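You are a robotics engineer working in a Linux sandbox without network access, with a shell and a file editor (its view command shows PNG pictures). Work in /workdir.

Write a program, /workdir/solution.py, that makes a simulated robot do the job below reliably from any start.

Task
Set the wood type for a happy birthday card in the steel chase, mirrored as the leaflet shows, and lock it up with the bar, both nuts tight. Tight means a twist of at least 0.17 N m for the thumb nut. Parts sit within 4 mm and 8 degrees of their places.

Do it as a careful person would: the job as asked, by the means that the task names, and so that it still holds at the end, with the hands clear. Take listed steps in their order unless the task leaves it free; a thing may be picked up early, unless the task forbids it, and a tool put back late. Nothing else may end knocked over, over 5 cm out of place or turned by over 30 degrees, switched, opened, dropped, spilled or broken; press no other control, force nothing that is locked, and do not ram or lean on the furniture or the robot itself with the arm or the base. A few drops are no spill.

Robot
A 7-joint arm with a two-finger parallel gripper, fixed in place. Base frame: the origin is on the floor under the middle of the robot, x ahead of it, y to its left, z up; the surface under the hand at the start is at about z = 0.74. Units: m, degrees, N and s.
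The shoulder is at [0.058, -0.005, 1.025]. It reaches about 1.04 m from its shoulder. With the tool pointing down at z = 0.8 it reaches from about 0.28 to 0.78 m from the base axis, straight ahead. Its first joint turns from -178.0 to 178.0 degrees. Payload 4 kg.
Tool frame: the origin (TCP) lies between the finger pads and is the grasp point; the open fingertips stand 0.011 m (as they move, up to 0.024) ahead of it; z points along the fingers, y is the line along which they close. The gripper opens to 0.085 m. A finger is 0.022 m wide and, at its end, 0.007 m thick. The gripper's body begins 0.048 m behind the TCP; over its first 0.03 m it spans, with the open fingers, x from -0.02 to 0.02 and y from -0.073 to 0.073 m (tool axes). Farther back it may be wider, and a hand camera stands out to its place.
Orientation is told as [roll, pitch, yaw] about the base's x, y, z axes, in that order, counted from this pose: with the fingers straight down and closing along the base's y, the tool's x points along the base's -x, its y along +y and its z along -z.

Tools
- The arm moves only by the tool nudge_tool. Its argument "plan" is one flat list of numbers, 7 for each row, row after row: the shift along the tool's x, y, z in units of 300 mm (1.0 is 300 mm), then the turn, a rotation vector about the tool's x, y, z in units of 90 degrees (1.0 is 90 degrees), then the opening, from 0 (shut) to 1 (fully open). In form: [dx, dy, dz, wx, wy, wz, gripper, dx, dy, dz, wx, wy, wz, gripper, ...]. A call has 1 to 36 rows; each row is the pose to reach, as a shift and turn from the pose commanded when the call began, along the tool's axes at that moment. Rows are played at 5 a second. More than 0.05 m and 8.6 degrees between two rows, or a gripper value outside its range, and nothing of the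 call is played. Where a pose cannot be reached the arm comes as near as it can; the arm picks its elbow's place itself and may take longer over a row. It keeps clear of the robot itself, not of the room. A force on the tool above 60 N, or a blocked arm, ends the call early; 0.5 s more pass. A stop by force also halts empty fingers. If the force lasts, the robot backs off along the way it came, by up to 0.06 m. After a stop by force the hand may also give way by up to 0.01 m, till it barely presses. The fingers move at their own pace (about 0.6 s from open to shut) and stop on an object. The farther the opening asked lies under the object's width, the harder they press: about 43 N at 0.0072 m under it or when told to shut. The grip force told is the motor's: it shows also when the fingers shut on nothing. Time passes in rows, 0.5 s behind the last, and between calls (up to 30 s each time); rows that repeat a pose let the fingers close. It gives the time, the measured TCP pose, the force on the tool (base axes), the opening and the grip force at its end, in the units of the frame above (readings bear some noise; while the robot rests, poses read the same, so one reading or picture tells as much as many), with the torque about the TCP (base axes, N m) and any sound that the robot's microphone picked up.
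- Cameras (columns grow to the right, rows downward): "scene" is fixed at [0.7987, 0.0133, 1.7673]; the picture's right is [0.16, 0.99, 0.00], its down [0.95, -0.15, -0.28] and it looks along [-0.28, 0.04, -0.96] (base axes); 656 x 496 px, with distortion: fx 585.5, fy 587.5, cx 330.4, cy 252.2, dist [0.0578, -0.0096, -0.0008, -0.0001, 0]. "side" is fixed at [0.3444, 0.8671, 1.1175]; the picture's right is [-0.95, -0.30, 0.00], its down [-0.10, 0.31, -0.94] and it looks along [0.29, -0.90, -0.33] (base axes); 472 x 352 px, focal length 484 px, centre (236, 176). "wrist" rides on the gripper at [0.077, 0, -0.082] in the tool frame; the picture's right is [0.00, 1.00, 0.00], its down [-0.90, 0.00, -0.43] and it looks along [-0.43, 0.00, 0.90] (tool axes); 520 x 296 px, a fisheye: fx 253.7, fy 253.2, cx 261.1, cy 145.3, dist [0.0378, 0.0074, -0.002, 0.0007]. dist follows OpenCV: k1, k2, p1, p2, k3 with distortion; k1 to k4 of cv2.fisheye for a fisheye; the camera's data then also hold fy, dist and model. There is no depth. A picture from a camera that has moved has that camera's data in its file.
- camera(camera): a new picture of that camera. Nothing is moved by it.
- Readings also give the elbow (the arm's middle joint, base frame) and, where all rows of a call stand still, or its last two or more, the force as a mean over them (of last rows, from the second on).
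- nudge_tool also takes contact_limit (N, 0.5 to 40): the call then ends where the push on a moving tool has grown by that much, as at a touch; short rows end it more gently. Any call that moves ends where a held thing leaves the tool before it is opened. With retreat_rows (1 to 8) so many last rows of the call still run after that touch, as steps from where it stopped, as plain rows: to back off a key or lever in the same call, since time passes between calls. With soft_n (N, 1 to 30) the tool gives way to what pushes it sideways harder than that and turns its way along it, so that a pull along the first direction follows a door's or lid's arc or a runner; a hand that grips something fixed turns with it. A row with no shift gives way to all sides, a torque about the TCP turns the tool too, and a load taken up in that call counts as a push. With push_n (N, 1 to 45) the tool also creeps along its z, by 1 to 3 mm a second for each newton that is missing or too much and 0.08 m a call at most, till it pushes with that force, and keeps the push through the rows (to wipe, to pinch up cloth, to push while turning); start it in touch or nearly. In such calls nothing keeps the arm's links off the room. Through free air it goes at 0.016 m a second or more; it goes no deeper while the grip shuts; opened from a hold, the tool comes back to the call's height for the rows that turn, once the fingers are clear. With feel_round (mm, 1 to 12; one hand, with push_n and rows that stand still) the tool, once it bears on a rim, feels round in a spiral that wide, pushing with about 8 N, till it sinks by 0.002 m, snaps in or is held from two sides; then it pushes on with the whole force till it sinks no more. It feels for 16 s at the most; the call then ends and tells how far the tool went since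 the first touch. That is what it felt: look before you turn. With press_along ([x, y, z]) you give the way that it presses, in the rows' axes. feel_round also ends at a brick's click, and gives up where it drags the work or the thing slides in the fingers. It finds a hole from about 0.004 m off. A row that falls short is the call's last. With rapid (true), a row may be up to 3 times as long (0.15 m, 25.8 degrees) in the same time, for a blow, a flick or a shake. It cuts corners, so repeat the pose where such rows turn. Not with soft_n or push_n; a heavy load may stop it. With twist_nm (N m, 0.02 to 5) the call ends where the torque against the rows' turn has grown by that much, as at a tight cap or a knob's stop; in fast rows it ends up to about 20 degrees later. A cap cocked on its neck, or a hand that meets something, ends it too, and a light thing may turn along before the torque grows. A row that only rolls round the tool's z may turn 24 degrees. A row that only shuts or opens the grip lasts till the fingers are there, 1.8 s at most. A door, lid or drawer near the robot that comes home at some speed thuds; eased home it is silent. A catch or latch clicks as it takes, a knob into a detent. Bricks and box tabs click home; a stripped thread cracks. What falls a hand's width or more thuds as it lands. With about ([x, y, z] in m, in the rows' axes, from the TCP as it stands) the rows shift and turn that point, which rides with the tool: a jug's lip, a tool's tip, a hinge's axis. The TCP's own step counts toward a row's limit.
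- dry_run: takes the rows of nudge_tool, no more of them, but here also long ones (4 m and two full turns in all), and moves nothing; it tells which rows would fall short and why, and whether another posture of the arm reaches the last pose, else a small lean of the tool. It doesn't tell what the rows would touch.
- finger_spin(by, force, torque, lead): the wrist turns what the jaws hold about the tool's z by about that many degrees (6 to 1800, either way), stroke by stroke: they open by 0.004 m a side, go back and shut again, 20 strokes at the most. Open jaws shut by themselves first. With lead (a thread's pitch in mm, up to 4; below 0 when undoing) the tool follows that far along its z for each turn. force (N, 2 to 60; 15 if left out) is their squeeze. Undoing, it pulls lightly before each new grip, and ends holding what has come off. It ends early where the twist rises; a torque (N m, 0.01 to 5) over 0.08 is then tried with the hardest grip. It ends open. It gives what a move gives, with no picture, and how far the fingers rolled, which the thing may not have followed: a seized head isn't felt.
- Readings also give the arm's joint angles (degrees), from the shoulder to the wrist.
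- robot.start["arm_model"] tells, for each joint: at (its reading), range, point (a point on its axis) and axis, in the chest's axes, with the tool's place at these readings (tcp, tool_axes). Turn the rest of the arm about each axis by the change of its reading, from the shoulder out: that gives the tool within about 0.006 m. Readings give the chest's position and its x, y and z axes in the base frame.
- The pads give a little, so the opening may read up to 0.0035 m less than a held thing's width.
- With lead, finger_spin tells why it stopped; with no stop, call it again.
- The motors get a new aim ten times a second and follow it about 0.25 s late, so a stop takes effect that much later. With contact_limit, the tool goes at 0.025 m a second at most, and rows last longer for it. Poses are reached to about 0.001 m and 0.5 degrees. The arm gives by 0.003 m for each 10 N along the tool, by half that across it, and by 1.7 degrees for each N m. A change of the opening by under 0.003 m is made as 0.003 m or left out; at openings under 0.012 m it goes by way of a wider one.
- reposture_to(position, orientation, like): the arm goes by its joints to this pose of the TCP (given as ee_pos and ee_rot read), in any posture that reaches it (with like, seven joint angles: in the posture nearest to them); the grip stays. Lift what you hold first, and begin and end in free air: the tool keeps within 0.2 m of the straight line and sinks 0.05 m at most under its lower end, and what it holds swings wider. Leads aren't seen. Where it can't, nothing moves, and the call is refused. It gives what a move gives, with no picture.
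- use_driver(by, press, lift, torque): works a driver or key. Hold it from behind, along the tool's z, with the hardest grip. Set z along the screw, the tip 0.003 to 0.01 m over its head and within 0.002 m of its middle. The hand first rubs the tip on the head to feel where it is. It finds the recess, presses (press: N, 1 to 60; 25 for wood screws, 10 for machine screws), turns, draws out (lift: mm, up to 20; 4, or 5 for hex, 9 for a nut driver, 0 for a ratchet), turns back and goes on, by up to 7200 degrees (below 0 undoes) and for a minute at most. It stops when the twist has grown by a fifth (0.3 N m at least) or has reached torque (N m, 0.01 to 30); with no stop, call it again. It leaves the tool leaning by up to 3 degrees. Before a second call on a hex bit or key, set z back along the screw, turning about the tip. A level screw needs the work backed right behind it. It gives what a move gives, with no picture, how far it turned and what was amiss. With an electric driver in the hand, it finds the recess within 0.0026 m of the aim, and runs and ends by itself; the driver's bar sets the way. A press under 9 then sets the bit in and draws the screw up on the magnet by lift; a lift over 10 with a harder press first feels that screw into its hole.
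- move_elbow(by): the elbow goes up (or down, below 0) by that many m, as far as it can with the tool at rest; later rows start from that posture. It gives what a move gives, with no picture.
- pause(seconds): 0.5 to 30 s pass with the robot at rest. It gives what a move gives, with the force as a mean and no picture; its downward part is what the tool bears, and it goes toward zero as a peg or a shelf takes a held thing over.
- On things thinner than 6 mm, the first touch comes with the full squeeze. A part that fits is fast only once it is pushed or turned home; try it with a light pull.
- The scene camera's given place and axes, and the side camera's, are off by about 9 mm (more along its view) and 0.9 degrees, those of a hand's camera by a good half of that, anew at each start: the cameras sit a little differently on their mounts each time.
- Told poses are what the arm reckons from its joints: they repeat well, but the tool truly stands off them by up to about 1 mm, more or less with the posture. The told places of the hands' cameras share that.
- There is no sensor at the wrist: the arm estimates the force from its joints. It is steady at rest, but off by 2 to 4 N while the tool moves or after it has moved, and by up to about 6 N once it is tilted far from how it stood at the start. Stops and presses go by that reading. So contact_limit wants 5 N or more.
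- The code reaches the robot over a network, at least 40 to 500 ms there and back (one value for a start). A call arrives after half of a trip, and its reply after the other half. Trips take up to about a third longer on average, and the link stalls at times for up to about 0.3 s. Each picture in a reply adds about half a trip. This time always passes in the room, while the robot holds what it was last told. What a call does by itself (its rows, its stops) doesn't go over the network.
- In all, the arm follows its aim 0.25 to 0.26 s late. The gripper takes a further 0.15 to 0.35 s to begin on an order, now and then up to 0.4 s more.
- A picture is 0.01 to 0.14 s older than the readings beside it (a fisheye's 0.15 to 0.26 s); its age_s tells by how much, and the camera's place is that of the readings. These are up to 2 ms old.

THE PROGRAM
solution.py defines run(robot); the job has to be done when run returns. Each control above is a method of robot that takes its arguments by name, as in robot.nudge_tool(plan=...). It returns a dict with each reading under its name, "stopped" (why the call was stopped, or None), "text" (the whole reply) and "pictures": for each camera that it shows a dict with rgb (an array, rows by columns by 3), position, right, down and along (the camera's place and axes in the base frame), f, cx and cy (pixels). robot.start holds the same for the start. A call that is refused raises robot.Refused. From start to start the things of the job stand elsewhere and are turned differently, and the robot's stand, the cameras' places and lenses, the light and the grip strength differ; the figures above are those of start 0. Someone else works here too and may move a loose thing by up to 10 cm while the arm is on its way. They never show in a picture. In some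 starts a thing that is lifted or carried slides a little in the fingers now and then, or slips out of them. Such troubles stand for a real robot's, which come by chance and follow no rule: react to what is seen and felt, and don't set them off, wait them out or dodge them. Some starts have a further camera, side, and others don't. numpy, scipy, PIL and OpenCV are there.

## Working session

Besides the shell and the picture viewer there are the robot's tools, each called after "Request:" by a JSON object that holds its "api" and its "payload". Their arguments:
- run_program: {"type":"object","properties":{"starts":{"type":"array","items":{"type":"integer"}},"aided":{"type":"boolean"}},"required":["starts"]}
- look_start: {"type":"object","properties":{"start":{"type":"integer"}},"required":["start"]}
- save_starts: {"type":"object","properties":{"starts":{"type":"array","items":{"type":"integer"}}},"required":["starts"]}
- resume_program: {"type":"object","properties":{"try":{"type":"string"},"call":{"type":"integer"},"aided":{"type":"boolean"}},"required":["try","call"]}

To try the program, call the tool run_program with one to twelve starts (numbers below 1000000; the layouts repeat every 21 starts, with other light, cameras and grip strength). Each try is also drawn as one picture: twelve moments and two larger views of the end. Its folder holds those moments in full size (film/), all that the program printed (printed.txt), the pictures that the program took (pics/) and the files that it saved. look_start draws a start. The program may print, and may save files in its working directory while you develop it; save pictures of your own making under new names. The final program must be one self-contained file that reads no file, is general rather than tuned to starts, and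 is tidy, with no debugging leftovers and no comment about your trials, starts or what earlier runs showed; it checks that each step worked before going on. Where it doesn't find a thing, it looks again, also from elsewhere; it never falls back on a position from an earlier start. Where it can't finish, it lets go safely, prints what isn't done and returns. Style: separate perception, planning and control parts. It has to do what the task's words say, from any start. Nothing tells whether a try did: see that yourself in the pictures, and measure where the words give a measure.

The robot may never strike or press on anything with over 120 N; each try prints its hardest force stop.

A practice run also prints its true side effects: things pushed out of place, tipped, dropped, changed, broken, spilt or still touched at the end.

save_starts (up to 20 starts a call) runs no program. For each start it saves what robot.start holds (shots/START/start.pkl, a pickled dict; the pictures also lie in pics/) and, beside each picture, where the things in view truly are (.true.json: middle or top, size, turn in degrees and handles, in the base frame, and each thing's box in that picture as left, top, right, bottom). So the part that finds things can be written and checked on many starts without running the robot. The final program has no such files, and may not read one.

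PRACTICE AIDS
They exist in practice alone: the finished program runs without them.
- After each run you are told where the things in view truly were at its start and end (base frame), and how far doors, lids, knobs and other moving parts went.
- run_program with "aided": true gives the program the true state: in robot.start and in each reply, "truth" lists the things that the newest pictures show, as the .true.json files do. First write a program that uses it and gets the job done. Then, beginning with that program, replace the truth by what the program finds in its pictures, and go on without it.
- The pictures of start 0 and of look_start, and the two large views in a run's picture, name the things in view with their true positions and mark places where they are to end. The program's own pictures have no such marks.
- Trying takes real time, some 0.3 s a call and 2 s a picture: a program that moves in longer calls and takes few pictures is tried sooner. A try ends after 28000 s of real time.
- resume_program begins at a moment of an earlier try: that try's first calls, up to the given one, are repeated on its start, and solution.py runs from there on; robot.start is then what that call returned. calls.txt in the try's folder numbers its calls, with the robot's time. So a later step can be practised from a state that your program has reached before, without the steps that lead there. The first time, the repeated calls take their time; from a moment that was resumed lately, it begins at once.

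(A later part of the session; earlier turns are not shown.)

```bash
cd /workdir; cat src/40_plan.py src/45_grasp.py
```

```text
# =============================================================================
# Planning: reach, clearance and routes
# =============================================================================

SHOULDER = np.array([0.06, 0.0, 1.0247])
UPPER_ARM, FOREARM = 0.421, 0.314
WRIST = np.array([0, 0, -0.3095])
CARRY_HEIGHT = 0.048
CLUTTER_HEIGHT = 0.105


def bearing(p):
    return np.arctan2(p[1] - SHOULDER[1], p[0] - SHOULDER[0])


def outward(p):
    return np.array([np.cos(bearing(p)), np.sin(bearing(p)), 0])


def wrist_angles(hand):
    """About what the last three joints read at this pose, with the elbow up."""
    line = hand.apply(WRIST) - SHOULDER
    span, across = np.linalg.norm(line), unit(np.cross(UP, line))
    dip = np.arccos(np.clip((span ** 2 + FOREARM ** 2 - UPPER_ARM ** 2) / (2 * span * FOREARM), -1, 1))
    forearm, (x, y, z) = turn(dip * across) @ line / span, hand.R.T
    hinge = unit(np.cross(forearm, z))
    hinge *= np.sign(hinge @ across + 0.7)
    return np.arctan2([np.cross(hinge, across) @ forearm, np.cross(forearm, z) @ hinge, hinge @ x],
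                      [hinge @ across, forearm @ z, -hinge @ y])


def reachable(hand):
    """Whether the joints have play to spare at this pose. A hand that is laid far over needs more of the last one's."""
    limits = np.array([105, 110, 155]) * DEG + np.array([-0.5, 0, 0.18]) * hand.tilt
    return 0.33 < np.linalg.norm(hand.apply(WRIST) - SHOULDER) < 0.72 and np.all(abs(wrist_angles(hand)) < limits)


def winding(hand, joint):
    """The hand's yaw, counted as far round as goes with that reading of the last joint."""
    about = joint + bearing(hand.p) - np.pi
    return about + wrap(yaw_and_lean(hand)[0] - about)


@functools.lru_cache(100)
def hand_skin(opening):
    """Points on the hand, for an opening in whole mm, and the room that each of them wants."""
    points, margins = [], []
    wants = [(3, 1.0), (4, 1.5), (7, 3), (9, 4)] * 2 + [(12, 6)] * 2 + [(12, 8), (22, 10)]
    for (low, high), (spacing, margin) in zip(finger_boxes(opening * MM) + PALM_BOXES + WRIST_BOXES, wants):
        axes = [np.linspace(a, b, int((b - a) / spacing) + 2) for a, b in zip(low, high)]
        grid = np.stack(np.meshgrid(*axes), -1).reshape(-1, 3)
        skin = grid[np.any((grid == low) | (grid == high), 1)]
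        points.append(skin)
        margins.append(np.full(len(skin), margin))
    return np.vstack(points) * MM, np.concatenate(margins) * MM


def room(points, margins, things, table):
    """By how much the points keep more than their margins from the table and the things (0.02 at most)."""
    margins = np.broadcast_to(margins, len(points))
    least = min(0.02, (points[:, 2] - margins).min() - table)
    for thing in things:
        close = np.linalg.norm(points - thing.middle, axis=1) < thing.shape.radius + 0.03
        if close.any():
            spare = 0.012 if thing.shape is LEAFLET else 0
            least = min(least, (thing.distance(points[close]) - margins[close]).min() - spare)
    return least


def clearance(hand, opening, things, table):
    points, margins = hand_skin(round(opening / MM))
    return room(hand.apply(points), margins, things, table)


def is_over_work(hand, bench):
    """Whether the hand keeps to the work, or else high enough for whatever stands about it."""
    points = hand.apply(hand_skin(round(MAX_OPENING / MM))[0])
    low = points[points[:, 2] < bench.table + CLUTTER_HEIGHT]
    return not len(low) or not bench.all(CHASE) or bench.beyond_work(low).max() < 0.06


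def interpolate(start, joint, goals, pace):
    """Poses along straight legs, such that the wrist never turns through the end of its range."""
    p, yaw, lean = start.p, winding(start, joint), yaw_and_lean(start)[1]
    path = []
    for goal in goals:
        to_yaw, to_lean = yaw_and_lean(goal)
        to_yaw = yaw + wrap(to_yaw - yaw)
        if abs(to_yaw - yaw) > 30 * DEG or abs(to_yaw + np.pi - bearing(goal.p)) > 200 * DEG:
            to_yaw = winding(goal, wrist_angles(goal)[2])
        swing = abs(to_yaw - yaw) + np.linalg.norm(to_lean - lean)
        count = int(max(np.linalg.norm(goal.p - p) / pace, swing / (8 * DEG))) + 1
        for t in np.arange(1, count + 1) / count:
            path.append(hand_pose(p + t * (goal.p - p), yaw + t * (to_yaw - yaw), lean + t * (to_lean - lean)))
        p, yaw, lean = goal.p, to_yaw, to_lean
    return path


def raised(hand, opening, load, height):
    """The hand lifted, if need be, so that neither it nor its load hangs below that height."""
    points = hand_skin(round(opening / MM))[0]
    if load:
        points = np.vstack([points, load.pose.apply(load.shape.corners)])
    return hand.shifted(max(0, height - hand.apply(points)[:, 2].min()) * UP)


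def route(start, joint, goal, opening, load, bench):
    """Poses that lead up, across and down to the goal, clear of everything; None if there are none."""
    def is_clear(hand):
        return (clearance(hand, opening, bench.things, bench.table) > 0.004 and is_over_work(hand, bench) and
                (not load or room((hand @ load.pose).apply(load.shape.points), 0.006, bench.things, bench.table) > 0))

    for extra in (0, 0.02, 0.06, 0.15, 0.27):
        first, last = (raised(pose, opening, load, bench.table + CARRY_HEIGHT + extra) for pose in (start, goal))
        hub = np.r_[bench.chase.pose.p[:2], max(first.p[2], last.p[2])] if bench.all(CHASE) else first.p
        for via in ([], [Pose(hub, first.R), Pose(hub, last.R)]):
            if all(map(is_clear, interpolate(first, joint, [*via, last], 0.04)[:-1])):
                legs = [first, *via, last, goal]
                return [pose for pose, before in zip(legs, [start, *legs]) if abs(before.step_to(pose)).max() > 1e-4]
    return None


# =============================================================================
# Planning: where to look from
# =============================================================================

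def facing(target, distance, yaw, lean):
    """The hand pose that has the target at that distance, in the part of the picture above the fingers."""
    hand = hand_pose((0, 0, 0), yaw, lean)
    eye = hand @ CAMERA_IN_HAND
    return hand.shifted(target - distance * eye.R @ unit(np.array([0, -0.15, 1])) - eye.p)


def can_look(hand, bench):
    return (reachable(hand) and is_over_work(hand, bench)
            and clearance(hand, MAX_OPENING, bench.things, bench.table) > 0.015)


def overview_poses(swing=0):
    """High places that see the whole table between them, all swung round the robot by so many degrees."""
    poses = []
    for radius, angle, lean in [(0.48, 0, 8), (0.48, -42, 8), (0.66, -34, 22), (0.66, -11, 22), (0.66, 11, 22),
                                (0.66, 34, 22), (0.48, 42, 8)]:
        out = turn((angle + swing) * DEG * UP)[:, 0]
        hand = hand_pose((0, 0, 0), (angle + swing) * DEG + np.pi, np.cross(out, UP) * lean * DEG)
        poses.append(hand.shifted(np.r_[SHOULDER[:2], 1.18] + radius * out - hand.apply(CAMERA_IN_HAND.p)))
    return poses


def poses_around(target, bench):
    """Places all round a target, turned and leaned in many ways, from which the camera's seat shows."""
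    poses = []
    for swing, roll, pitch in [(135, 0, 0), (90, 0, 25), (45, 0, -12), (0, 25, 10), (0, -25, 10), (-45, 0, -12),
                               (-90, 0, 25), (-135, 0, 0)]:
        yaw = bearing(target) + np.pi + swing * DEG
        lean = turn(yaw * UP) @ [roll * DEG, pitch * DEG, 0]
        options = (facing(target, distance, yaw, lean + more * DEG * np.cross(outward(target), UP))
                   for more in (0, 10, 20) for distance in (0.21, 0.26, 0.32))
        poses += itertools.islice((hand for hand in options if can_look(hand, bench)), 1)
    return poses


def poses_over(target, offsets, distance, bench, yaw=None):
    """Like poses that look at the target, shifted by the offsets (away from the robot, and to its left)."""
    neutral = bearing(target) + np.pi
    yaws = ([] if yaw is None else [yaw]) + [neutral + swing * DEG for swing in (0, 45, -45, 90, -90, 140, -140)]
    for farther, lean, yaw in itertools.product((0, 0.05, 0.12), (8, 0, 20, 32, 45), yaws):
        hand = facing(target, distance + farther, yaw, lean * DEG * np.cross(outward(target), UP))
        poses = [hand.shifted(turn(yaw * UP) @ [-ahead, -left, 0]) for ahead, left in offsets]
        if all(can_look(pose, bench) for pose in poses):
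            return poses
    return []


def poses_beside(thing, bench):
    """Places that see a thing aslant from its four sides, as far as they can be reached, and one from above."""
    poses = poses_over(thing.middle, [(0, 0)], 0.16, bench)
    for k in range(4):
        side = turn((thing.heading + k * 90 * DEG) * UP)[:, 0]
        yaws = sorted((thing.heading + (k + 1) * 90 * DEG + half for half in (0, np.pi)),
                      key=lambda yaw: abs(wrist_angles(hand_pose(thing.middle, yaw))[2]))
        options = (facing(thing.middle, height, yaw, lean * DEG * np.cross(outward(thing.middle), UP)).shifted(aside * side)
                   for height, aside in [(0.16, 0.14), (0.2, 0.14), (0.17, 0.09), (0.24, 0.14)] for lean in (0, 15, 30) for yaw in yaws)
        poses += itertools.islice((hand for hand in options if can_look(hand, bench)), 1)
    return poses


# =============================================================================
# Planning: the forme, and how each part gets to its place in it
# =============================================================================

ROWS = (("*YPPAH*", 1), ("YADHTRIB", -1))
SPARE_TYPE = ("E", "L")
PLATE_TOP, SPACER_Y, STUD_Y, WALL_X, ROW_GAP = 6.0, 7.0, -48.0, 83.0, 8.0


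@dataclass(eq=False)
class Slot:
    """A place in the chase. Type is set from one wall on; `row` tells on which side of the spacer."""
    name: str
    shape: Shape
    pose: Pose
    let_go: float = 0.0
    row: int = 0
    first: bool = False


def forme():
    """All places in the order of the leaflet's steps, in the chase's frame."""
    def at(x, y, z=0.0):
        return Pose(np.array([x, y, PLATE_TOP + z]) * MM)

    slots = [Slot("the spacer", SPACER, at(0, SPACER_Y))]
    for letters, row in ROWS:
        edge = -WALL_X
        for i, letter in enumerate(letters):
            block = BLOCKS[letter]
            place = at(edge + block.width / 2, SPACER_Y + row * (9 + block.LENGTH / 2))
            slots.append(Slot(f"{letter} in the {'top' if row > 0 else 'bottom'} row", block, place, 4 * MM, row, i == 0))
            edge += block.width
    slots.append(Slot("the bar", BAR, at(0, STUD_Y)))
    return slots + [Slot(f"the {side} nut", NUT, at(x, STUD_Y, 7), 6 * MM) for side, x in (("left", -119), ("right", 119))]


def alike(shape):
    """The turns about its own z after which a part does just as well."""
    count = 12 if shape is NUT else 2 if getattr(shape, "reversible", True) else 1
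    return [Pose.flat((0, 0, 0), k * 2 * np.pi / count) for k in range(count)]


def is_in_place(thing, slot, chase):
    """Whether a part sits in that place. A nut may still stand high on its stud, and type a little aside:
    the next block and the bar push it home, and a full forme leaves it no room to be off."""
    seen = slot.pose.inv() @ chase.pose.inv() @ thing.pose
    x, y, z = seen.p / MM
    twist = min(abs(wrap(seen.yaw - other.yaw)) for other in alike(slot.shape)) / DEG
    if thing.shape is not slot.shape or thing.side != 0:
        return False
    if slot.shape is NUT:
        return np.hypot(x, y) < 2.8 and -2.5 < z < 9 and seen.tilt < 8 * DEG
    if slot.row:
        return -3 < x < ROW_GAP - 1 and abs(y) < 4.5 and abs(z) < 2.2 and twist < 10 and seen.tilt < 6 * DEG
    return np.hypot(x, y) < 2.8 and abs(z) < 2.2 and max(twist, seen.tilt / DEG) < 2


@dataclass(eq=False)
class Grasp:
    """Where the hand is in the part's frame, and the part's width between the pads."""
    hand: Pose
    width: float
    cost: float = 0.0

    @property
    def open(self):
        return self.width + 7 * MM


def handle_of(part):
    """The box by which a part is held, and how many mm the fingertips may reach down it, best first."""
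    shape = part.shape
    if shape is NUT:
        return box(12, 12, (0, 10)) * MM, (5.2, 4.2, 3)
    if shape is BAR:
        return shape.boxes[1], (11, 9, 7, 5)
    return (shape.low, shape.high) if part.side else shape.boxes[0], (10, 8) if shape is SPACER else (7.5, 6, 10, 3.8)


def grasps_of(part):
    """For each way to turn the hand to a part, the grasps that differ in depth and in place along the pads."""
    (low, high), depths = handle_of(part)
    half, up = (high - low) / 2, part.shape.rests[part.side].R[2].round() * np.sign(np.cos(part.slant))
    farther = {SPACER: (20,), BAR: (8.5, 10.5)}.get(part.shape, ())
    slides = [0] + [sign * slide for slide in (2, 4, 6.5, *farther) for sign in (1, -1)]
    if part.shape is NUT:
        closings = [(turn(k * 15 * DEG * UP)[:, 0], 2 * half[0]) for k in range(24)]
    else:
        closings = [(sign * axis, 2 * size) for axis, size in zip(np.eye(3), half) for sign in (1, -1)
                    if axis @ up == 0 and size < 0.03]
    for pitch in (0, 7, -7, 14, -14, 22, -22, 30, -30, 40, -40, 50, -50, 60, -60):
        for y, width in closings:
            z = -turn(pitch * DEG * y) @ up
            x = np.cross(y, z)
            to_face = (half / np.maximum(abs(z), 1e-6)).min()
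            yield sorted((Grasp(Pose((low + high) / 2 + (depth * MM - to_face - fingertip(width)) * z + slide * MM * x,
                                     np.c_[x, y, z]), width, abs(slide) + 3 * rank)
                          for rank, depth in enumerate(depths) for slide in slides), key=lambda grasp: grasp.cost)


def hover(hand, opening, load, bench):
    """Where the hand waits and looks before it goes down to that pose."""
    return raised(hand.shifted(0.03 * UP), opening, load, bench.table + CARRY_HEIGHT)


def can_reach(pose, grasp, bench):
    hand = pose @ grasp.hand
    return (-hand.R[2, 2] > np.cos(64 * DEG) and reachable(hand) and reachable(hand.shifted(0.05 * UP))
            and (hand.tilt < 25 * DEG or is_over_work(hand, bench)))


def grasp_room(part, grasp, others, bench):
    """The room that the hand has about a part: open, shut, and on its way from above."""
    hand, everything = part.pose @ grasp.hand, [part, *others]
    trials = [(hand, grasp.open, everything), (hand, grasp.width, others), (hand.shifted(0.012 * UP), grasp.open, everything)]
    least = np.inf
    for pose, opening, things in trials:
        least = min(least, clearance(pose, opening, things, bench.table))
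        if least < -3 * MM:
            break
    return least


def awkwardness(hand, bench):
    """Least where the wrist has turn to spare and, for a part that goes into the chase, the camera is over that."""
    return (abs(wrist_angles(hand)[2]) > 125 * DEG,
            bench.over_chase(hand.p) * np.linalg.norm((hand.apply(CAMERA_IN_HAND.p) - bench.chase.pose.p)[:2]))


def plan_move(part, goals, bench, accept=lambda goal: True):
    """A grasp that serves both where the part is and at one of the goals, as (grasp, goal); None if none does."""
    others, refused = [thing for thing in bench.things if thing is not part], []
    for wanted in (0.3 * MM, -0.5 * MM):
        for family in grasps_of(part):
            if not can_reach(part.pose, family[0], bench):
                continue
            within = [goal for goal in goals if goal not in refused and can_reach(goal, family[0], bench)
                      and clearance(goal @ family[0].hand, family[0].open, [], bench.table) > -8 * MM]
            within.sort(key=lambda goal: awkwardness(goal @ family[0].hand, bench))
            takes = (grasp for grasp in family if within and grasp_room(part, grasp, others, bench) > wanted)
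            for grasp, goal in ((grasp, goal) for grasp in takes for goal in within):
                if goal not in refused and grasp_room(Thing(part.shape, goal), grasp, others, bench) > wanted:
                    if accept(goal):
                        return grasp, goal
                    refused.append(goal)
    return None


def plan_setting(part, slot, bench):
    """The move that takes an upright part straight to its place."""
    place = (bench.chase.pose @ slot.pose).shifted(slot.let_go * UP)
    return plan_move(part, [place @ other for other in alike(part.shape)], bench) if part.side == 0 else None


def plan_resting(part, side, bench, accept=lambda goal: True):
    """A move that leaves a part on that side at a free spot."""
    return plan_move(part, free_poses(part, side, bench), bench, accept)


def plan_staging(part, slot, bench):
    """A move to a free spot that brings a part nearer to its slot: a quarter turn toward upright, or a new heading."""
    onward = part.shape.by_way_of.get(part.side, 0)

    def leads_on(goal):
        before, part.pose = part.pose, goal
        try:
            return bool(plan_resting(part, onward, bench) if part.side else plan_setting(part, slot, bench))
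        finally:
            part.pose = before

    return part.side and plan_resting(part, onward, bench) or plan_resting(part, part.side, bench, leads_on)


def free_poses(part, side, bench, spots=6, headings=8):
    """Poses in which a part has room to rest on that side at a free spot, the roomiest spot first."""
    poses = [Pose.flat(spot, bearing(spot) + k * 2 * np.pi / headings) @ part.shape.rests[side]
             for spot in free_spots(part, bench, spots) for k in range(headings)]
    return [pose for pose in poses if has_room(Thing(part.shape, pose), part, bench)]


def plan_parking(part, grasp, bench):
    """Where a part that is held can be put down: at a free spot, upright if it can be, or else where it came from."""
    goals = (pose for side in range(len(part.shape.rests)) for pose in free_poses(part, side, bench))
    return next((goal for goal in goals if serves(grasp, Thing(part.shape, goal), bench, 0)), part.pose)


def swing_about(place, height):
    """The hand's quarter turn, from laid far over to leaning back, about the middle of a nut that high over a place."""
    pivot = np.array([-7.5 * MM, 0, fingertip(NUT_WIDTH) - 2 * MM])
    hands = [hand_pose((0, 0, 0), place.yaw, pitch * DEG * place.R[:, 1]) for pitch in range(60, -31, -15)]
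    return [hand.shifted(place.p + height * UP - hand.apply(pivot)) for hand in hands]


def plan_turning_over(nut, grasp, bench):
    """A free place for that swing, and the pose in which the nut that is held can be put down there; None if none."""
    for place in free_poses(nut, 0, bench, spots=15, headings=24):
        hands = swing_about(place, 6 * MM)[:1] + swing_about(place, 13 * MM) + swing_about(place, 0.05)
        if all(reachable(hand) and is_over_work(hand, bench) and clearance(hand, grasp.open, bench.things, bench.table) > 0
               for hand in hands):
            for goal in (place @ other for other in alike(NUT)):
                if serves(grasp, Thing(NUT, goal), bench, -MM):
                    return place, goal
    return None


def serves(grasp, part, bench, wanted):
    """Whether the hand can bring a part to where it is given, holding it so."""
    return can_reach(part.pose, grasp, bench) and grasp_room(part, grasp, bench.things, bench) > wanted


def in_the_way(slot, things, bench):
    """Those of the things that take up the room which a part needs on its way into the slot."""
    place = bench.chase.pose @ slot.pose
    path = [Thing(slot.shape, place @ Pose([x * MM, 0, z * MM])) for x, z in [(0, 0), (ROW_GAP * abs(slot.row), 12), (0, 25)]]
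    return [thing for thing in things
            if min(step.distance(thing.pose.apply(thing.shape.points)).min() for step in path) < 0]


def neighbours(thing, things, bench):
    """Those of the things that may hem it in, nearest first. The spare type is left alone."""
    close = near(thing, things, 0.17 if bench.in_chase(thing) else 0.02)
    return sorted((other for other in close if other.shape.name not in SPARE_TYPE
                   and bench.in_chase(other) == bench.in_chase(thing)),
                  key=lambda other: np.linalg.norm(other.middle - thing.middle))


def has_room(thing, instead_of, bench):
    points = thing.pose.apply(thing.shape.points)
    others = [other for other in bench.things if other is not instead_of]
    return room(points + 4 * MM * UP, 3 * MM, others, bench.table) > 0


def free_spots(part, bench, count):
    """Places on the mat or in the trays with most room about them, within easy reach."""
    places = np.vstack([bench.mat, *(tray.pose.apply(Patch((0, 0), 0.06, 0.015).at(5 * MM).reshape(-1, 3))
                                     for tray in bench.all(TRAY))])
    free = np.min([thing.distance(places) if thing.shape is not TRAY else
                   box_distance(thing.pose.local(places), TRAY.boxes[1:]) for thing in bench.things if thing is not part], 0)
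    worth = np.minimum(free, part.shape.radius + 0.05) - 0.3 * abs(np.linalg.norm(places[:, :2], axis=1) - 0.55)
    worth -= 0.03 * np.linalg.norm(places - bench.chase.pose.p, axis=1)
    spots = []
    for i in np.argsort(-worth):
        if len(spots) < count and free[i] > 0.025 and all(np.linalg.norm(places[i] - spot) > 0.08 for spot in spots):
            spots.append(places[i])
    return spots
```

```bash
cd /workdir; cat src/50_arm.py; cat tmp/trace.py tmp/harness.py tmp/show.sh tmp/ed.py; cat tmp/dev.py; cat tmp/x_drop2.py
```

```text
# =============================================================================
# Control: the arm
# =============================================================================

class Trouble(Exception):
    """A step did not work out; the job goes on from a fresh look."""


class Lost(Trouble):
    """Things stand so unlike what was known that the whole table wants a fresh look."""


class Arm:
    """Moves the hand to poses in the base frame and takes pictures."""

    def __init__(self, robot):
        self.robot, self.camera = robot, Camera()
        self.asked = MAX_OPENING
        self.load = None
        self._read(robot.start)
        self.aim = self.pose

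    def _read(self, reply):
        self.reply = reply
        self.pose = Pose(reply["ee_pos"], Rotation.from_euler("xyz", reply["ee_rot"], True).as_matrix() @ FINGERS_DOWN)
        self.opening, self.twist, self.joint = reply["opening"], reply["moment"][2], reply["joint angles"][6] * DEG

    def _play(self, path, **guards):
        """One call of rows. They count from the pose last commanded, which is kept track of as `aim`."""
        rows = []
        for pose in path:
            step = self.aim.inv() @ pose
            rows += [*(step.p / 0.3), *(Rotation.from_matrix(step.R).as_rotvec() / (90 * DEG)), self.asked / MAX_OPENING]
        try:
            self._read(self.robot.nudge_tool(plan=[float(value) for value in rows], **guards))
        except self.robot.Refused as refusal:
            raise Trouble(str(refusal)) from refusal
        stopped = self.reply["stopped"] or ("out of reach" if "out of reach" in self.reply["text"] else None)
        miss = path[-1].step_to(self.pose)
        if stopped or "push_n" in guards or np.linalg.norm(miss[:3]) > 5 * MM:
            self.aim = self.pose
        else:
            self.aim = path[-1] if guards else path[-1].moved(0.25 * miss)
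        return stopped

    def move(self, *goals, pace=0.04, rest=0, **guards):
        """Goes through the poses, `pace` m a row. Returns why it was stopped, or None."""
        path = interpolate(self.aim, self.joint, goals, pace)
        path += path[-1:] * rest
        while path:
            count = 1
            while count < min(len(path), 36) and np.linalg.norm(self.aim.step_to(path[count])[3:]) < 170 * DEG:
                count += 1
            stopped, path = self._play(path[:count], **guards), path[count:]
            if stopped:
                return stopped
        return None

    def roll(self, angle, step, sink=0.0):
        """Turns the hand about its fingers, clockwise as it looks, `step` a row, and advances it by `sink` meanwhile."""
        calls = int(abs(angle) / (160 * DEG)) + 1
        rows = int(abs(angle) / calls / step) + 1
        for _ in range(calls):
            stopped = self._play([self.aim @ Pose.flat((0, 0, t * sink), t * angle)
                                  for t in np.arange(1, rows + 1) / (rows * calls)])
            if stopped:
                raise Trouble(stopped)

    def rise(self, height):
        """Straight up, until neither the hand nor its load hangs below that height."""
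        return self.move(raised(self.aim, self.opening, self.load, height), pace=0.015, rest=2)

    def straighten(self, goal):
        """Goes up, and then by the joints to a high pose, with the elbow over the line from shoulder to hand."""
        self.move(hand_pose([*self.pose.p[:2], max(self.pose.p[2], goal.p[2] + 0.02)], *yaw_and_lean(self.pose)))
        angles = Rotation.from_matrix(goal.R @ FINGERS_DOWN).as_euler("xyz", True)
        with contextlib.suppress(self.robot.Refused):
            self._read(self.robot.reposture_to(position=goal.p.tolist(), orientation=angles.tolist(),
                                               like=[float(bearing(goal.p) / DEG), 10, 0, 100, 0, 60, 0]))
            self.aim = self.pose

    def lift_elbow(self):
        """The elbow sinks to one side as the hand turns; this brings it back up, away from the leaflet."""
        line = unit(self.pose.apply(WRIST) - SHOULDER)
        bend = np.cross(line, np.cross(self.reply["elbow"] - SHOULDER, line))
        highest = np.linalg.norm(bend) * np.hypot(*line[:2])
        if bend[2] < 0.88 * highest:
            with contextlib.suppress(self.robot.Refused):
                self._read(self.robot.move_elbow(by=float(highest - bend[2])))

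    def feel_way_down(self):
        """Slides the load round on what it bears on, with a light push, until it sinks in."""
        self._play([self.aim] * 3, push_n=6, feel_round=2)

    def grip(self, opening):
        self.asked = float(np.clip(opening, 0, MAX_OPENING))
        self._play([self.aim] * 3)

    def grips(self, width):
        return -4.5 * MM < self.opening - width < 2.5 * MM

    def look(self):
        riders = [Thing(Shape("hand", fill=finger_boxes(self.opening) + PALM_BOXES), self.pose)]
        picture = self.robot.camera(camera="wrist")["pictures"]["wrist"]
        return View(picture, self.pose, self.camera, riders)


TRACE=open('trace.txt','w')
def say(*a): print(*a,file=TRACE,flush=True)
def r1(v): return ' '.join('%.1f'%x for x in np.ravel(v))
def stp(a,b): return r1(a.step_to(b)/np.repeat([MM,DEG],3))
def wrapm(cls,name,after):
    f=getattr(cls,name)
    def g(self,*a,**k):
        r=f(self,*a,**k); after(self,r,*a,**k); return r
    setattr(cls,name,g)
CUR={}
def ncall(arm): return arm.robot.__dict__.get('i',len(arm.robot.log)-1)+globals().get('CALL0',0)
_fill=Job.fill
def fill(self,slot,*a,**k):
    CUR['job']=self; CUR['slot']=slot; say('== #%d t%.0f'%(ncall(self.arm),self.arm.reply['time_s']),slot.name)
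    save_state(self)
    try: return _fill(self,slot,*a,**k)
    except Trouble as e: say('  !! TROUBLE #%d'%ncall(self.arm),e); print('#%d'%ncall(self.arm),slot.name,'trouble:',str(e)[:60]); raise
Job.fill=fill
def inslot(pose):
    j=CUR['job']; s=CUR['slot'].pose.inv()@j.bench.chase.pose.inv()@pose
    if abs(s.yaw)>np.pi/2: s=s@Pose.flat((0,0,0),np.pi)
    return stp(Pose(),s)
def _mv(self,r,*g,**k):
    if r or ('contact_limit' in k and self.load and 'job' in CUR and CUR['job'].bench.in_chase(Thing(self.load.shape,self.pose@self.load.pose)) and self.pose.p[2]<0.80): say('   #%d'%ncall(self),'move',('STOP '+r[:45]) if r else '', 'at',inslot(self.pose@self.load.pose) if self.load and 'job' in CUR else r1(self.pose.p*1e3),'F',r1(np.array(self.reply['wrist_force'])@CUR['job'].bench.chase.pose.R) if 'job' in CUR else '')
wrapm(Arm,'move',_mv)
def _pk(self,r,part,grasp):
    say('   #%d'%ncall(self.arm),'picked at',r1(part.middle*1e3),'side',part.side,'slant %.0f'%(part.slant/DEG),'w %.1f open %.1f'%(grasp.width*1e3,self.arm.opening*1e3),'grasp',r1(grasp.hand.p*1e3),'tilt %.0f'%(grasp.hand.tilt/DEG),'j',r1(self.arm.reply['joint angles']))
wrapm(Setter,'pick',_pk)
_fih=find_in_hand
def find_in_hand(load,view):
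    t=_fih(load,view); say('   in hand:',(stp(load.pose,t.pose),'%.2f'%support(Thing(t.shape,view.hand@t.pose),[view],[])) if t else None); return t
_conf=Bench.confirm
def confirm(self,t,views):
    p=t.pose; r=_conf(self,t,views)
    if 'job' in CUR and (not r or not CUR.get('review')): say('   confirm',t.shape.name,r,'%.2f'%evidence(t,views_of(t,views),self.things),'moved',stp(p,t.pose),('slot '+inslot(t.pose)) if self.in_chase(t) else '')
    return r
Bench.confirm=confirm
_fc=Bench.follow_chase
def follow_chase(self,views):
    p=self.chase.pose; r=_fc(self,views); say('   chase',r,'%.2f'%support(self.chase,views,self.things),stp(p,self.chase.pose)); return r
Bench.follow_chase=follow_chase
wrapm(Scout,'get_bearings',lambda s,r:say('known',' '.join(t.shape.name for t in s.bench.things),'| missing',[k.name for k in s.missing()],'table %.1f'%(s.bench.table*1e3)))

STATES={}
def save_state(j):
    b,a=j.bench,j.arm
    STATES[ncall(a)]=dict(things=[(t.shape.name,t.pose.p,t.pose.R) for t in b.things],table=b.table,mat=b.mat,mount=(a.camera.mount.p,a.camera.mount.R),gain=a.camera.gain,aim=(a.aim.p,a.aim.R),asked=a.asked)
def load_state(self):
    import base64
    s=pickle.loads(base64.b64decode(RESUME)); b,a=self.bench,self.arm
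    SH={x.name:x for x in [*BLOCKS.values(),CHASE,TRAY,BOARD,BAR,SPACER,NUT,LEAFLET]}
    b.things=[Thing(SH[n],Pose(p,R)) for n,p,R in s['things']]; b.table=s['table']; b.mat=s['mat']; a.camera.mount=Pose(*s['mount']); a.camera.gain=s['gain']; a.aim=Pose(*s['aim']); a.asked=s['asked']
    Scout.get_bearings=_gb
_gb=Scout.get_bearings
if 'RESUME' in globals(): Scout.get_bearings=load_state

_rv=Bench.review
def review(self,*a):
    CUR['review']=1; before=list(self.things); _rv(self,*a); CUR['review']=0
    if len(before)>len(self.things): say('   review dropped',[t.shape.name for t in before if t not in self.things])
Bench.review=review
_ad=Bench._adopt
def adopt(b,found,*a,**k):
    n=len(b.things); d=_ad(b,found,*a,**k); r=b.things[n:]
    if r and 'job' in CUR or any(t.side for t in r) or any(b.is_free(t) for t in d): say('   adopt',[(t.shape.name,t.side,'%.0f'%(t.slant/DEG),r1(t.middle*1e3)) for t in r][:3],['%.2f'%e for e,_ in ranked(found)][:6],'doubt',[t.shape.name for t in d if b.is_free(t)])
    return d
Bench._adopt=adopt
wrapm(Bench,'suspects',lambda b,r,sh,*a:r and say('   suspects',sh.name,[(t.side,r1(t.middle*1e3)) for t in r]))
wrapm(Bench,'reread',lambda b,r,t,v:r or say('   reread ->',t.shape.name))
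wrapm(Bench,'gauge',lambda b,r,nut,seat,v:say('   #%d gauge'%ncall(CUR['job'].arm),r,r1(seat.local(nut.pose.p)/MM),'%.2f'%support(nut,[v],[])))
_ft=Setter.feel_for_twist
def feel(self,*a):
    n=len(self.arm.robot.log); r=_ft(self,*a); L=self.arm.robot.log[n:]
    say('   twist felt',r[0],'turned %.0f'%(r[1]/DEG),'drops',' '.join('%.2f'%(p[2]['moment'][2]-x[2]['moment'][2]) for p,x in zip(L,L[1:]) if x[1]['plan'][-1]>0),'grip',L[0][2]['gripper_force']); return r
Setter.feel_for_twist=feel
_rec=Job.recover
def recover(self,afresh):
    say('  recover #%d'%ncall(self.arm),'afresh' if afresh else '')
    try: _rec(self,afresh)
    except Trouble as e: say('  !! TROUBLE in recovery #%d'%ncall(self.arm),e); print('#%d recovery trouble:'%ncall(self.arm),str(e)[:60]); raise
    say('   missing',[k.name for k in self.scout.missing()])
Job.recover=recover
wrapm(Setter,'shift',lambda s,r,part,g,goal:print('#%d staged'%ncall(s.arm),part.shape.name))

wrapm(Arm,'feel_way_down',lambda a,r:say('   #%d felt way down'%ncall(a),inslot(a.pose@a.load.pose),a.reply['text'][-200:].replace('\n',' | ')))
_pr=Bench.identify
def identify(self,sus,shapes,views):
    n=len(self.things); _pr(self,sus,shapes,views); r=self.things[n:]; say('   examined',sus.shape.name,r1(sus.middle*1e3),len(views),'->',[(t.shape.name,t.side) for t in r]); return r
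Bench.identify=identify

_le=Arm.lift_elbow
def le(self):
    r,p=self.reply,self.pose; _le(self)
    if r is not self.reply: say('   elbow',r1(np.array(r['elbow'])*1e3),'->',r1(np.array(self.reply['elbow'])*1e3),stp(p,self.pose),self.reply['text'].split('\n')[-1][:90])
Arm.lift_elbow=le

def tb(cls,name):
    f=getattr(cls,name)
    def g(*a,**k):
        try: return f(*a,**k)
        except Trouble: raise
        except Exception:
            import traceback; say(traceback.format_exc()); print('BUG',traceback.format_exc()[-300:]); raise
    setattr(cls,name,g)
tb(Job,'fill'); tb(Job,'recover'); tb(Scout,'inspect')


import pickle, traceback, time
class Recorder:
    def __init__(s, robot): s.r=robot; s.start=robot.start; s.Refused=robot.Refused; s.log=[('start',{},s.pack(robot.start))]
    def pack(s, r):
        r=dict(r); r['pictures']={k:dict(v,rgb=cv2.imencode('.png',v['rgb'])[1]) for k,v in r.get('pictures',{}).items() if k=='wrist'}; return r
    def __getattr__(s, name):
        def call(**kw):
            if len(s.log)>globals().get('MAXCALLS',1700): print('CALL CAP'); raise SystemExit
            try: r=getattr(s.r,name)(**kw)
            except s.Refused as e: s.log.append((name,kw,{'refused':str(e)})); raise
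            s.log.append((name,kw,s.pack(r))); return r
        return call
_run=run
def run(robot):
    global REC
    REC=rec=Recorder(robot)
    try: _run(rec)
    except SystemExit: pass
    except Exception: print(traceback.format_exc()[-700:])
    finally: pickle.dump(rec.log,open('log.pkl','wb')); pickle.dump(STATES,open('states.pkl','wb'))
show () 
{ 
    echo "--- $1";
    awk -v a="$2" -v b="$3" '/^== #/{n=substr($2,2)+0} n>=a&&n<=b' runs/$1/trace.txt | grep -v "^   elbow" | cut -c1-${4:-150} | sed 's/stopped in row//;s/the force on the tool chang/force/'
}
def sub(f,a,b):
    f='/workdir/'+f; s=open(f).read(); assert s.count(a)==1,(f,a,s.count(a)); open(f,'w').write(s.replace(a,b))
import glob,pickle,sys,time
for f in sorted(glob.glob('/workdir/src/*.py')): exec(compile(open(f).read(),f,'exec'))
np.set_printoptions(precision=2,suppress=True,linewidth=200)
def handof(r): return Pose(r['ee_pos'],Rotation.from_euler('xyz',r['ee_rot'],degrees=True).as_matrix()@FINGERS_DOWN)
def mkview(r,m,cam):
    h=handof(m); return View(r['pictures']['wrist'],h,cam,[Thing(Shape('hand',fill=finger_boxes(m['opening'])+PALM_BOXES),h)])
def drawv(v,things,S=2,scene=()):
    im=cv2.resize(v.rgb[:,:,::-1].astype(np.uint8),None,fx=S,fy=S,interpolation=cv2.INTER_CUBIC)
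    for t in things:
        P=t.edges_toward(v.eye.p)[0]; P=P[v.shows(P,[x for x in scene if x is not t])]
        for u in v.project(P): cv2.circle(im,tuple(np.round(((u+0.5)*S-0.5)*16).astype(int)),12,(255,255,0),-1,cv2.LINE_AA,4)
    return im
def mont(ims,n,name='/workdir/tmp/a.png'):
    ims=list(ims); ims+=[ims[0]*0]*(-len(ims)%n); cv2.imwrite(name,np.vstack([np.hstack(ims[i:i+n]) for i in range(0,len(ims),n)]))
def parfit(make,par,pose,views,spans=(6,4,3,2,1.5),free=(0,1,5)):
    par=np.array(par,float)
    for span in spans:
        th=Thing(make(*par),pose); rows=[]
        D=[]
        for k in range(len(par)):
            s2=make(*(par+1e-3*np.eye(len(par))[k]))
            from scipy.spatial import cKDTree
            d,i=cKDTree(s2.points).query(th.shape.points); D.append(np.where(d[:,None]<1e-5,(s2.points[i]-th.shape.points)/1e-3,0)@pose.R.T)
        for v in views:
            seen=v.shows(pose.apply(th.shape.points),[th])
            p,o,g,c=match_edges(th,v,[],span)
            rows.append((np.c_[np.c_[g,np.cross(p-pose.p,g)][:,free],np.array([(d[seen]*g).sum(1) for d in D]).T],o,c))
        n=len(free)+len(par); st=robust_solve(*map(np.concatenate,zip(*rows)),np.diag([1.]*len(free)+[0.05]*len(par)),np.zeros(n),max(.35,span/5))
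        s6=np.zeros(6); s6[list(free)]=st[:len(free)]; pose=pose.moved(s6); par=par+st[len(free):]
    th=Thing(make(*par),pose); print(par,pose.p*1e3,round(pose.yaw/DEG,2),round(support(th,views,[]),2)); return th
def tri(obs,x0=(0.6,0,0.8)):
    from scipy.optimize import least_squares
    r=least_squares(lambda X:np.concatenate([v.project(X)-u for v,u in obs]),x0); return r.x*1e3,r.fun
def onz(v,u,z):
    from scipy.optimize import least_squares
    return least_squares(lambda X:v.project(np.r_[X,z])-u,v.eye.p[:2]+0.01).x*1e3
def loadlog(d):
    log=pickle.load(open(f'/workdir/runs/{d}/log.pkl','rb'))
    return log
def unpack(r):
    r=dict(r); r['pictures']={k:dict(v,rgb=cv2.imdecode(v['rgb'],1)) for k,v in r.get('pictures',{}).items()}; return r
def logviews(log,cam):
    V=[];m=None
    for i,(name,kw,r) in enumerate(log):
        if name=='camera': v=mkview(unpack(r),m,cam); v.truth=r.get('truth',[]); v.call=i; V.append(v)
        elif 'ee_pos' in r: m=r
    return V
class EndOfLog(BaseException): pass
class Replay:
    class Refused(Exception): pass
    def __init__(s,log,upto=10**9): s.log=log; s.i=0; s.start=unpack(log[0][2]); s.upto=upto; s.warned=False
    def __getattr__(s,name):
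        def call(**kw):
            s.i+=1
            if s.i>=min(len(s.log),s.upto): raise EndOfLog
            n,k,r=s.log[s.i]
            if n!=name: print('diverged at',s.i,n,name); raise EndOfLog
            if 'refused' in r: raise s.Refused(r['refused'])
            return unpack(r)
        return call
def truthname(t): return {'daisy':'*','chase':'chase'}.get(t['name'].split()[0] if 'daisy' in t['name'] else t['name'].split()[-1], t['name'].split()[1].upper())
def compare(things,V):
    T={(t['name'],tuple(t['centre'])):t for v in V for t in v.truth}.values(); out=[];used=set()
    for t in T:
        if 'chase' in t['name']: continue
        c=[x for x in things if isinstance(x.shape,Block) and np.linalg.norm(x.middle-t['centre'])<0.008]
        if not c: out.append('MISS '+truthname(t)); continue
        x=c[0]; used.add(id(x)); e=(x.middle-t['centre'])/MM; dy=wrap(x.pose.yaw-t['yaw']*DEG)/DEG
        if x.shape.reversible or t['tilt']: dy=(dy+90)%180-90
        if x.shape.name!=truthname(t) or abs(e).max()>1.3 or abs(dy)>1.5: out.append('%s~%s %s %.1f'%(truthname(t),x.shape.name,e.round(1),dy))
    return out,[x.shape.name for x in things if isinstance(x.shape,Block) and id(x) not in used]
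SH={s.name:s for s in [*BLOCKS.values(),CHASE,TRAY,BOARD,BAR,SPACER,NUT,LEAFLET]}
def state(s):
    th,p,R,g,tb=pickle.load(open(f'/workdir/tmp/state{s}.pkl','rb')); cam=Camera(); cam.mount=Pose(p,R); cam.gain=g; b=Bench(); b.table=tb
    b.things=[Thing(SH[n],Pose(p,R)) for n,p,R in th]; return cam,b,logviews(loadlog(f'011_start{s}'),cam)
def crop(v,X,things=(),half=32,S=4):
    u=v.project(np.array(X,float)); im=drawv(v,things,S); im=cv2.copyMakeBorder(im,*[400]*4,cv2.BORDER_CONSTANT); c=np.clip((u*S+400).astype(int),200,[im.shape[1]-200,im.shape[0]-200])
    return im[c[1]-half*S:c[1]+half*S,c[0]-half*S:c[0]+half*S]
def bestviews(V,X,n):
    X=np.array(X,float); return sorted([v for v in V if v.shows(X[None])[0]],key=lambda v:np.linalg.norm(v.eye.p-X))[:n]
def resume(d,call):
    s=pickle.load(open(f'/workdir/runs/{d}/states.pkl','rb'))[call]; cam=Camera(); cam.mount=Pose(*s['mount']); cam.gain=s['gain']; b=Bench(); b.table=s['table']; b.mat=s['mat']
    b.things=[Thing(SH[n],Pose(p,R)) for n,p,R in s['things']]; return cam,b,logviews(loadlog(d),cam)

_travel=Scout.travel
DROPPED=Counter()
def travel(self,goal,rest=2):
    arm=self.arm
    if arm.load and arm.opening>0.006:
        global RNG
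        if 'RNG' not in globals(): RNG=np.random.default_rng(int(abs(arm.robot.start['ee_pos'][1]*1e4+arm.robot.start['pictures']['wrist']['f']*100)))
        slot=CUR['slot']
        if DROPPED[slot]<(1 if slot.row else 2) and RNG.random()<(0.25 if slot.row else 0.6):
            legs=route(arm.aim,arm.joint,goal,max(arm.opening,arm.asked),arm.load,self.bench)
            path=interpolate(arm.aim,arm.joint,legs or [goal],0.04)
            if len(path)>3:
                DROPPED[slot]+=1
                k=int(RNG.uniform(0,len(path)-2)); path=path[:k+4]
                if len(path)>20: arm.move(*path[:-15]); k-=len(path)-15; path=path[-15:]
                rows=[]
                for i,pose in enumerate(path):
                    st=arm.aim.inv()@pose
                    rows+=[*(st.p/0.3),*(Rotation.from_matrix(st.R).as_rotvec()/(90*DEG)),0 if i<k else (arm.opening+0.01)/MAX_OPENING]
                arm._read(arm.robot.nudge_tool(plan=[float(x) for x in rows])); arm.aim=arm.pose
                arm.grip(arm.opening+0.012); arm.grip(0)
                say('   DROP',inslot(arm.pose@arm.load.pose))
                raise Trouble('test drop')
    return _travel(self,goal,rest)
Scout.travel=travel
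```

```bash
cd /workdir; . tmp/show.sh; grep -n "TROUBLE\|^== .*nut\|^== .*bar" runs/034_start52/trace.txt | cut -c1-110 | tail -40; grep -n "TROUBLE\|^== .*nut\|^== .*bar" runs/034_start55/trace.txt | cut -c1-110 | tail -24
```

```text
8:  !! TROUBLE #63 test drop
27:  !! TROUBLE #104 test drop
61:  !! TROUBLE #152 it does not go down
80:  !! TROUBLE #223 the grip missed
85:  !! TROUBLE #235 the grip missed
90:  !! TROUBLE #247 the grip missed
144:  !! TROUBLE #525 the hand met something
174:  !! TROUBLE #569 test drop
193:  !! TROUBLE #601 test drop
215:  !! TROUBLE #642 test drop
309:  !! TROUBLE #795 test drop
326:  !! TROUBLE #855 it is not where it was
393:  !! TROUBLE #1005 test drop
414:== #1054 t2340 the bar
424:== #1072 t2375 the left nut
433:  !! TROUBLE #1083 stopped in row 4: the held thing left the tool; the commanded pose is now the measured 
440:== #1107 t2457 the left nut
442:  !! TROUBLE #1112 the grip missed
450:== #1125 t2489 the left nut
454:  !! TROUBLE #1133 test drop
468:== #1196 t2622 the left nut
471:  !! TROUBLE #1202 the grip missed
479:== #1215 t2656 the left nut
488:== #1227 t2681 the left nut
517:== #1368 t2941 the right nut
523:== #1386 t2970 the right nut
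527:  !! TROUBLE #1394 test drop
534:== #1408 t3010 the right nut
538:  !! TROUBLE #1416 test drop
545:== #1430 t3052 the right nut
560:  !! TROUBLE #1462 it does not take the thread
574:== #1524 t3249 the right nut
584:== #1537 t3274 the right nut
113:  !! TROUBLE #262 it is no longer held as it was
153:  !! TROUBLE #359 stopped in row 6: the held thing left the tool; the commanded pose is now the measured o
161:  !! TROUBLE #375 test drop
203:  !! TROUBLE #444 test drop
211:  !! TROUBLE #457 it did not come up
244:  !! TROUBLE #514 test drop
263:  !! TROUBLE #544 test drop
298:  !! TROUBLE #599 test drop
406:  !! TROUBLE #1232 it is not where it was
441:== #1296 t2701 the bar
445:  !! TROUBLE #1304 test drop
458:== #1334 t2778 the bar
468:== #1352 t2815 the left nut
472:  !! TROUBLE #1360 test drop
477:== #1374 t2852 the left nut
479:  !! TROUBLE #1379 the grip missed
486:== #1392 t2884 the left nut
490:  !! TROUBLE #1400 test drop
504:== #1463 t2999 the left nut
521:  !! TROUBLE #1498 it does not take the thread
526:== #1511 t3098 the left nut
531:  !! TROUBLE #1519 stopped in row 4: the held thing left the tool; the commanded pose is now the measured 
536:== #1533 t3133 the left nut
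546:== #1547 t3162 the left nut
```

```bash
cd /workdir; . tmp/show.sh; show 034_start52 1072 1227 170; show 034_start55 1352 1400 170
```

```text
--- 034_start52
== #1072 t2375 the left nut
   confirm nut True 0.81 moved -0.8 -1.9 0.0 0.0 0.0 5.3 
   #1077 picked at 707.3 -94.2 746.5 side 0 slant 18 w 24.0 open 24.8 grasp 0.0 0.0 30.1 tilt 0 j -25.4 65.1 -22.4 50.9 2.6 67.8 115.7
   in hand: ('-0.1 -0.0 -0.3 0.1 0.1 -0.0', '0.85')
   chase True 0.95 0.5 -0.1 -0.0 0.0 0.0 -0.0
   #1080 move  at -0.3 -0.0 12.4 0.1 -0.2 -60.1 F 0.8 3.3 -3.8
   #1081 move STOP  4: force at -0.0 0.8 8.2 0.2 -0.1 -60.1 F 0.5 1.8 -0.7
   #1082 felt way down -0.8 -0.8 2.3 -0.4 -0.3 -59.7 ol's z of: [180.0, -290.0] | the tool went since the first touch: [-0.0018, 0.0, -0.0054] | chest position: [-0.0001,
   #1083 move STOP  4: the held thing left the too at 0.0 0.5 33.6 -0.0 0.1 -60.3 F 0.4 2.6 -1.3
  !! TROUBLE #1083  4: the held thing left the tool; the commanded pose is now the measured one
  recover #1083 
   chase True 0.81 0.3 0.4 0.1 -0.0 -0.0 -0.4
   adopt [] ['1.18', '0.56', '0.55'] doubt ['nut']
   examined nut 419.8 138.7 765.5 5 -> []
   missing ['nut']
   chase True 0.85 -0.0 -0.1 0.0 -0.0 -0.0 0.1
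== #1107 t2457 the left nut
   confirm nut True 0.82 moved 0.3 -0.4 0.0 0.0 -0.0 5.7 
  !! TROUBLE #1112 the grip missed
  recover #1112 
   confirm nut False 0.16 moved 0.0 0.0 0.0 0.0 0.0 0.0 
   review dropped ['nut']
   adopt [('nut', 0, '0', '699.1 162.1 751.3')] ['1.83', '0.47'] doubt []
   adopt [] ['0.61', '0.57', '0.57', '0.56', '0.54', '0.53'] doubt ['L', 'I', 'L', 'I']
   missing ['nut']
   chase True 0.74 -0.2 0.1 -0.1 0.0 0.0 -0.1
== #1125 t2489 the left nut
   confirm nut True 0.75 moved 0.7 -0.1 -0.0 0.0 -0.0 -0.0 
   #1130 picked at 699.8 162.0 751.3 side 0 slant 0 w 24.0 open 24.8 grasp 0.0 0.0 29.1 tilt 0 j 12.3 61.8 -4.7 50.7 4.3 67.8 73.6
   DROP 58.9 162.3 35.1 0.2 -0.3 18.3
  !! TROUBLE #1133 test drop
  recover #1133 afresh
   adopt [('chase', 0, '0', '519.2 50.6 751.5')] ['1.41', '0.88', '0.78', '0.70', '0.65'] doubt []
   adopt [('tray', 0, '0', '648.8 -224.8 745.8'), ('tray', 0, '0', '649.0 324.3 745.8')] ['1.96', '1.91', '0.78', '0.77'] doubt []
   adopt [('board', 0, '0', '742.3 49.8 747.3')] ['1.73'] doubt []
   confirm tray True 0.89 moved 0.2 -0.1 -0.1 -0.1 0.1 0.0 
   confirm board True 0.72 moved 5.0 0.1 -0.1 -0.1 0.0 0.1 
   confirm tray True 0.90 moved 0.2 0.3 -0.1 -0.0 0.0 0.1 
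   adopt [('nut', 0, '0', '638.8 167.8 745.3')] ['1.76', '0.45'] doubt []
   adopt [('E', 0, '0', '709.1 376.6 756.8'), ('L', 0, '0', '709.1 -225.3 756.9')] ['0.93', '0.85', '0.54', '0.53', '0.50', '0.45'] doubt []
known chase leaflet spacer * Y P P A H * Y A D H T R I B bar tray tray board nut E L | missing ['nut'] table 740.3
   missing ['nut']
   chase True 0.81 -0.0 0.3 -0.0 0.0 -0.0 0.1
== #1196 t2622 the left nut
   confirm nut True 0.84 moved 0.3 -0.4 -0.0 0.0 -0.0 -0.0 
  !! TROUBLE #1202 the grip missed
  recover #1202 
   confirm nut False 0.18 moved 0.0 0.0 0.0 0.0 0.0 0.0 
   review dropped ['nut']
   adopt [('nut', 0, '0', '588.1 192.7 745.3')] ['1.97', '0.65', '0.55'] doubt []
   adopt [] ['0.59', '0.53', '0.49', '0.42', '0.42'] doubt ['L']
   missing ['nut']
   chase True 0.82 -0.2 -0.3 -0.0 -0.0 -0.0 -0.1
== #1215 t2656 the left nut
   confirm nut True 0.81 moved 0.6 0.2 -0.0 0.0 0.0 -0.0 
   #1220 picked at 588.6 192.9 745.3 side 0 slant 0 w 24.0 open 24.8 grasp 0.0 0.0 29.1 tilt 0 j 11.6 50.7 -15.3 79.4 14.9 51.8 59.0
   in hand: ('-0.4 -0.1 -0.1 0.1 0.7 -0.0', '0.86')
   chase True 0.91 0.6 -0.1 -0.0 -0.0 0.0 0.1
   #1223 move  at 0.3 0.2 13.1 0.1 -0.3 -59.9 F -0.3 1.3 -2.2
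   #1224 move STOP  5: force at 0.1 0.4 6.7 0.1 -0.3 -60.0 F 0.1 2.6 -0.2
   chase True 0.92 -0.1 0.0 -0.0 -0.0 0.0 0.0
   confirm nut True 0.88 moved 0.0 0.2 -0.0 -0.0 -0.0 -0.0 slot -0.2 0.1 6.0 0.0 -0.0 -60.0
== #1227 t2681 the left nut
   chase True 0.54 0.6 -1.4 -0.0 -0.0 -0.0 -0.4
   #1230 gauge True -0.0 0.1 4.9 0.78
   chase True 0.52 0.2 -1.0 0.0 0.0 -0.0 -0.1
   #1238 gauge True -0.3 0.3 4.4 0.78
   chase True 0.56 -0.1 0.1 -0.0 -0.0 -0.0 -0.2
   #1246 gauge True -0.3 0.3 3.9 0.80
   chase True 0.56 0.4 0.4 -0.0 -0.0 -0.0 0.2
   #1254 gauge True -0.3 0.3 3.2 0.78
   chase True 0.58 -0.9 -0.2 -0.0 -0.0 -0.0 -0.3
   #1262 gauge True -0.1 0.2 2.3 0.72
   chase True 0.54 -0.1 0.0 -0.0 -0.0 -0.0 -0.0
   #1270 gauge True -0.2 0.2 1.5 0.80
   chase True 0.52 -0.1 1.9 0.0 -0.0 -0.0 0.4
   #1278 gauge True 0.2 -0.3 2.8 0.80
   chase True 0.49 0.0 -0.1 -0.0 0.0 -0.0 -0.0
   #1286 gauge True 0.2 -0.3 2.3 0.77
   chase True 0.50 -0.2 0.1 -0.0 0.0 -0.0 -0.1
   #1294 gauge True 0.3 -0.3 1.5 0.79
   chase True 0.41 0.1 -0.9 0.0 0.0 -0.0 -0.1
   #1302 gauge True 0.3 -0.4 1.2 0.79
   chase True 0.41 0.7 -1.4 -0.0 -0.0 -0.0 -0.1
   #1310 gauge True -0.2 0.1 -0.5 0.73
   twist felt 2 turned 260 drops 0.22 0.28 grip 22.4
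   chase True 0.64 -1.1 0.1 -0.0 -0.0 -0.0 -0.2
   #1352 gauge True -0.2 0.1 -0.6 0.77
   twist felt 3 turned 32 drops 0.31 grip 21.6
   chase True 0.74 -0.4 2.3 -0.0 0.0 0.0 0.9
--- 034_start55
== #1352 t2815 the left nut
   confirm nut True 0.66 moved -0.0 -0.1 0.0 0.0 0.0 0.0 
   #1357 picked at 700.1 2.1 750.6 side 0 slant 0 w 24.0 open 24.9 grasp 0.0 0.0 29.1 tilt 0 j -6.4 59.7 -15.7 57.5 15.1 64.5 81.6
   DROP -32.2 71.8 35.9 0.1 0.3 86.6
  !! TROUBLE #1360 test drop
  recover #1360 
   adopt [('nut', 0, '0', '681.6 35.1 750.6')] ['1.82'] doubt []
   missing []
   chase True 0.78 -0.0 0.2 0.1 0.0 0.0 0.1
== #1374 t2852 the left nut
   confirm nut True 0.85 moved 0.0 0.3 -0.0 0.0 -0.0 5.3 
  !! TROUBLE #1379 the grip missed
  recover #1379 
   confirm nut False 0.10 moved 0.0 0.0 0.0 0.0 0.0 0.0 
   review dropped ['nut']
   adopt [('nut', 0, '0', '698.3 250.4 750.7')] ['1.80'] doubt []
   missing []
   chase True 0.77 -0.1 0.1 0.0 0.0 0.0 -0.1
== #1392 t2884 the left nut
   confirm nut True 0.69 moved 0.9 -0.3 -0.0 0.0 -0.0 0.0 
   #1397 picked at 682.5 34.9 750.6 side 0 slant 0 w 24.0 open 24.9 grasp 0.0 0.0 29.1 tilt 0 j -4.1 57.5 -16.3 63.0 15.7 61.5 77.5
   DROP -35.8 81.1 35.4 -0.1 0.1 -31.2
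  !! TROUBLE #1400 test drop
  recover #1400 afresh
   adopt [('chase', 0, '0', '518.2 55.7 750.8')] ['1.37', '0.77', '0.71', '0.61', '0.56'] doubt []
   adopt [('tray', 0, '0', '652.7 -185.6 745.3'), ('tray', 0, '0', '649.3 375.2 745.3')] ['1.77', '1.61', '0.73', '0.67'] doubt []
   adopt [('board', 0, '0', '731.4 116.5 746.8')] ['1.43', '0.77'] doubt []
   confirm tray True 0.87 moved 0.1 -0.3 -0.1 -0.0 0.0 0.0 
   confirm board True 0.69 moved 5.1 -0.7 -0.1 0.0 -0.1 -0.1 
   confirm tray True 0.84 moved 0.4 0.0 -0.1 -0.1 0.0 -0.0 
   adopt [('nut', 0, '0', '698.5 250.2 750.7'), ('nut', 0, '0', '656.3 34.6 750.8')] ['1.78', '1.58', '0.47'] doubt []
   adopt [('E', 0, '0', '709.5 427.3 756.3'), ('L', 0, '0', '712.0 -195.0 756.3')] ['0.86', '0.80', '0.47', '0.46', '0.44', '0.43'] doubt []
known chase leaflet spacer * Y P P A H * Y A H T R D I B bar tray tray board nut nut E L | missing [] table 739.8
   missing []
   chase True 0.74 -0.3 0.1 -0.1 -0.0 0.0 -0.1
```

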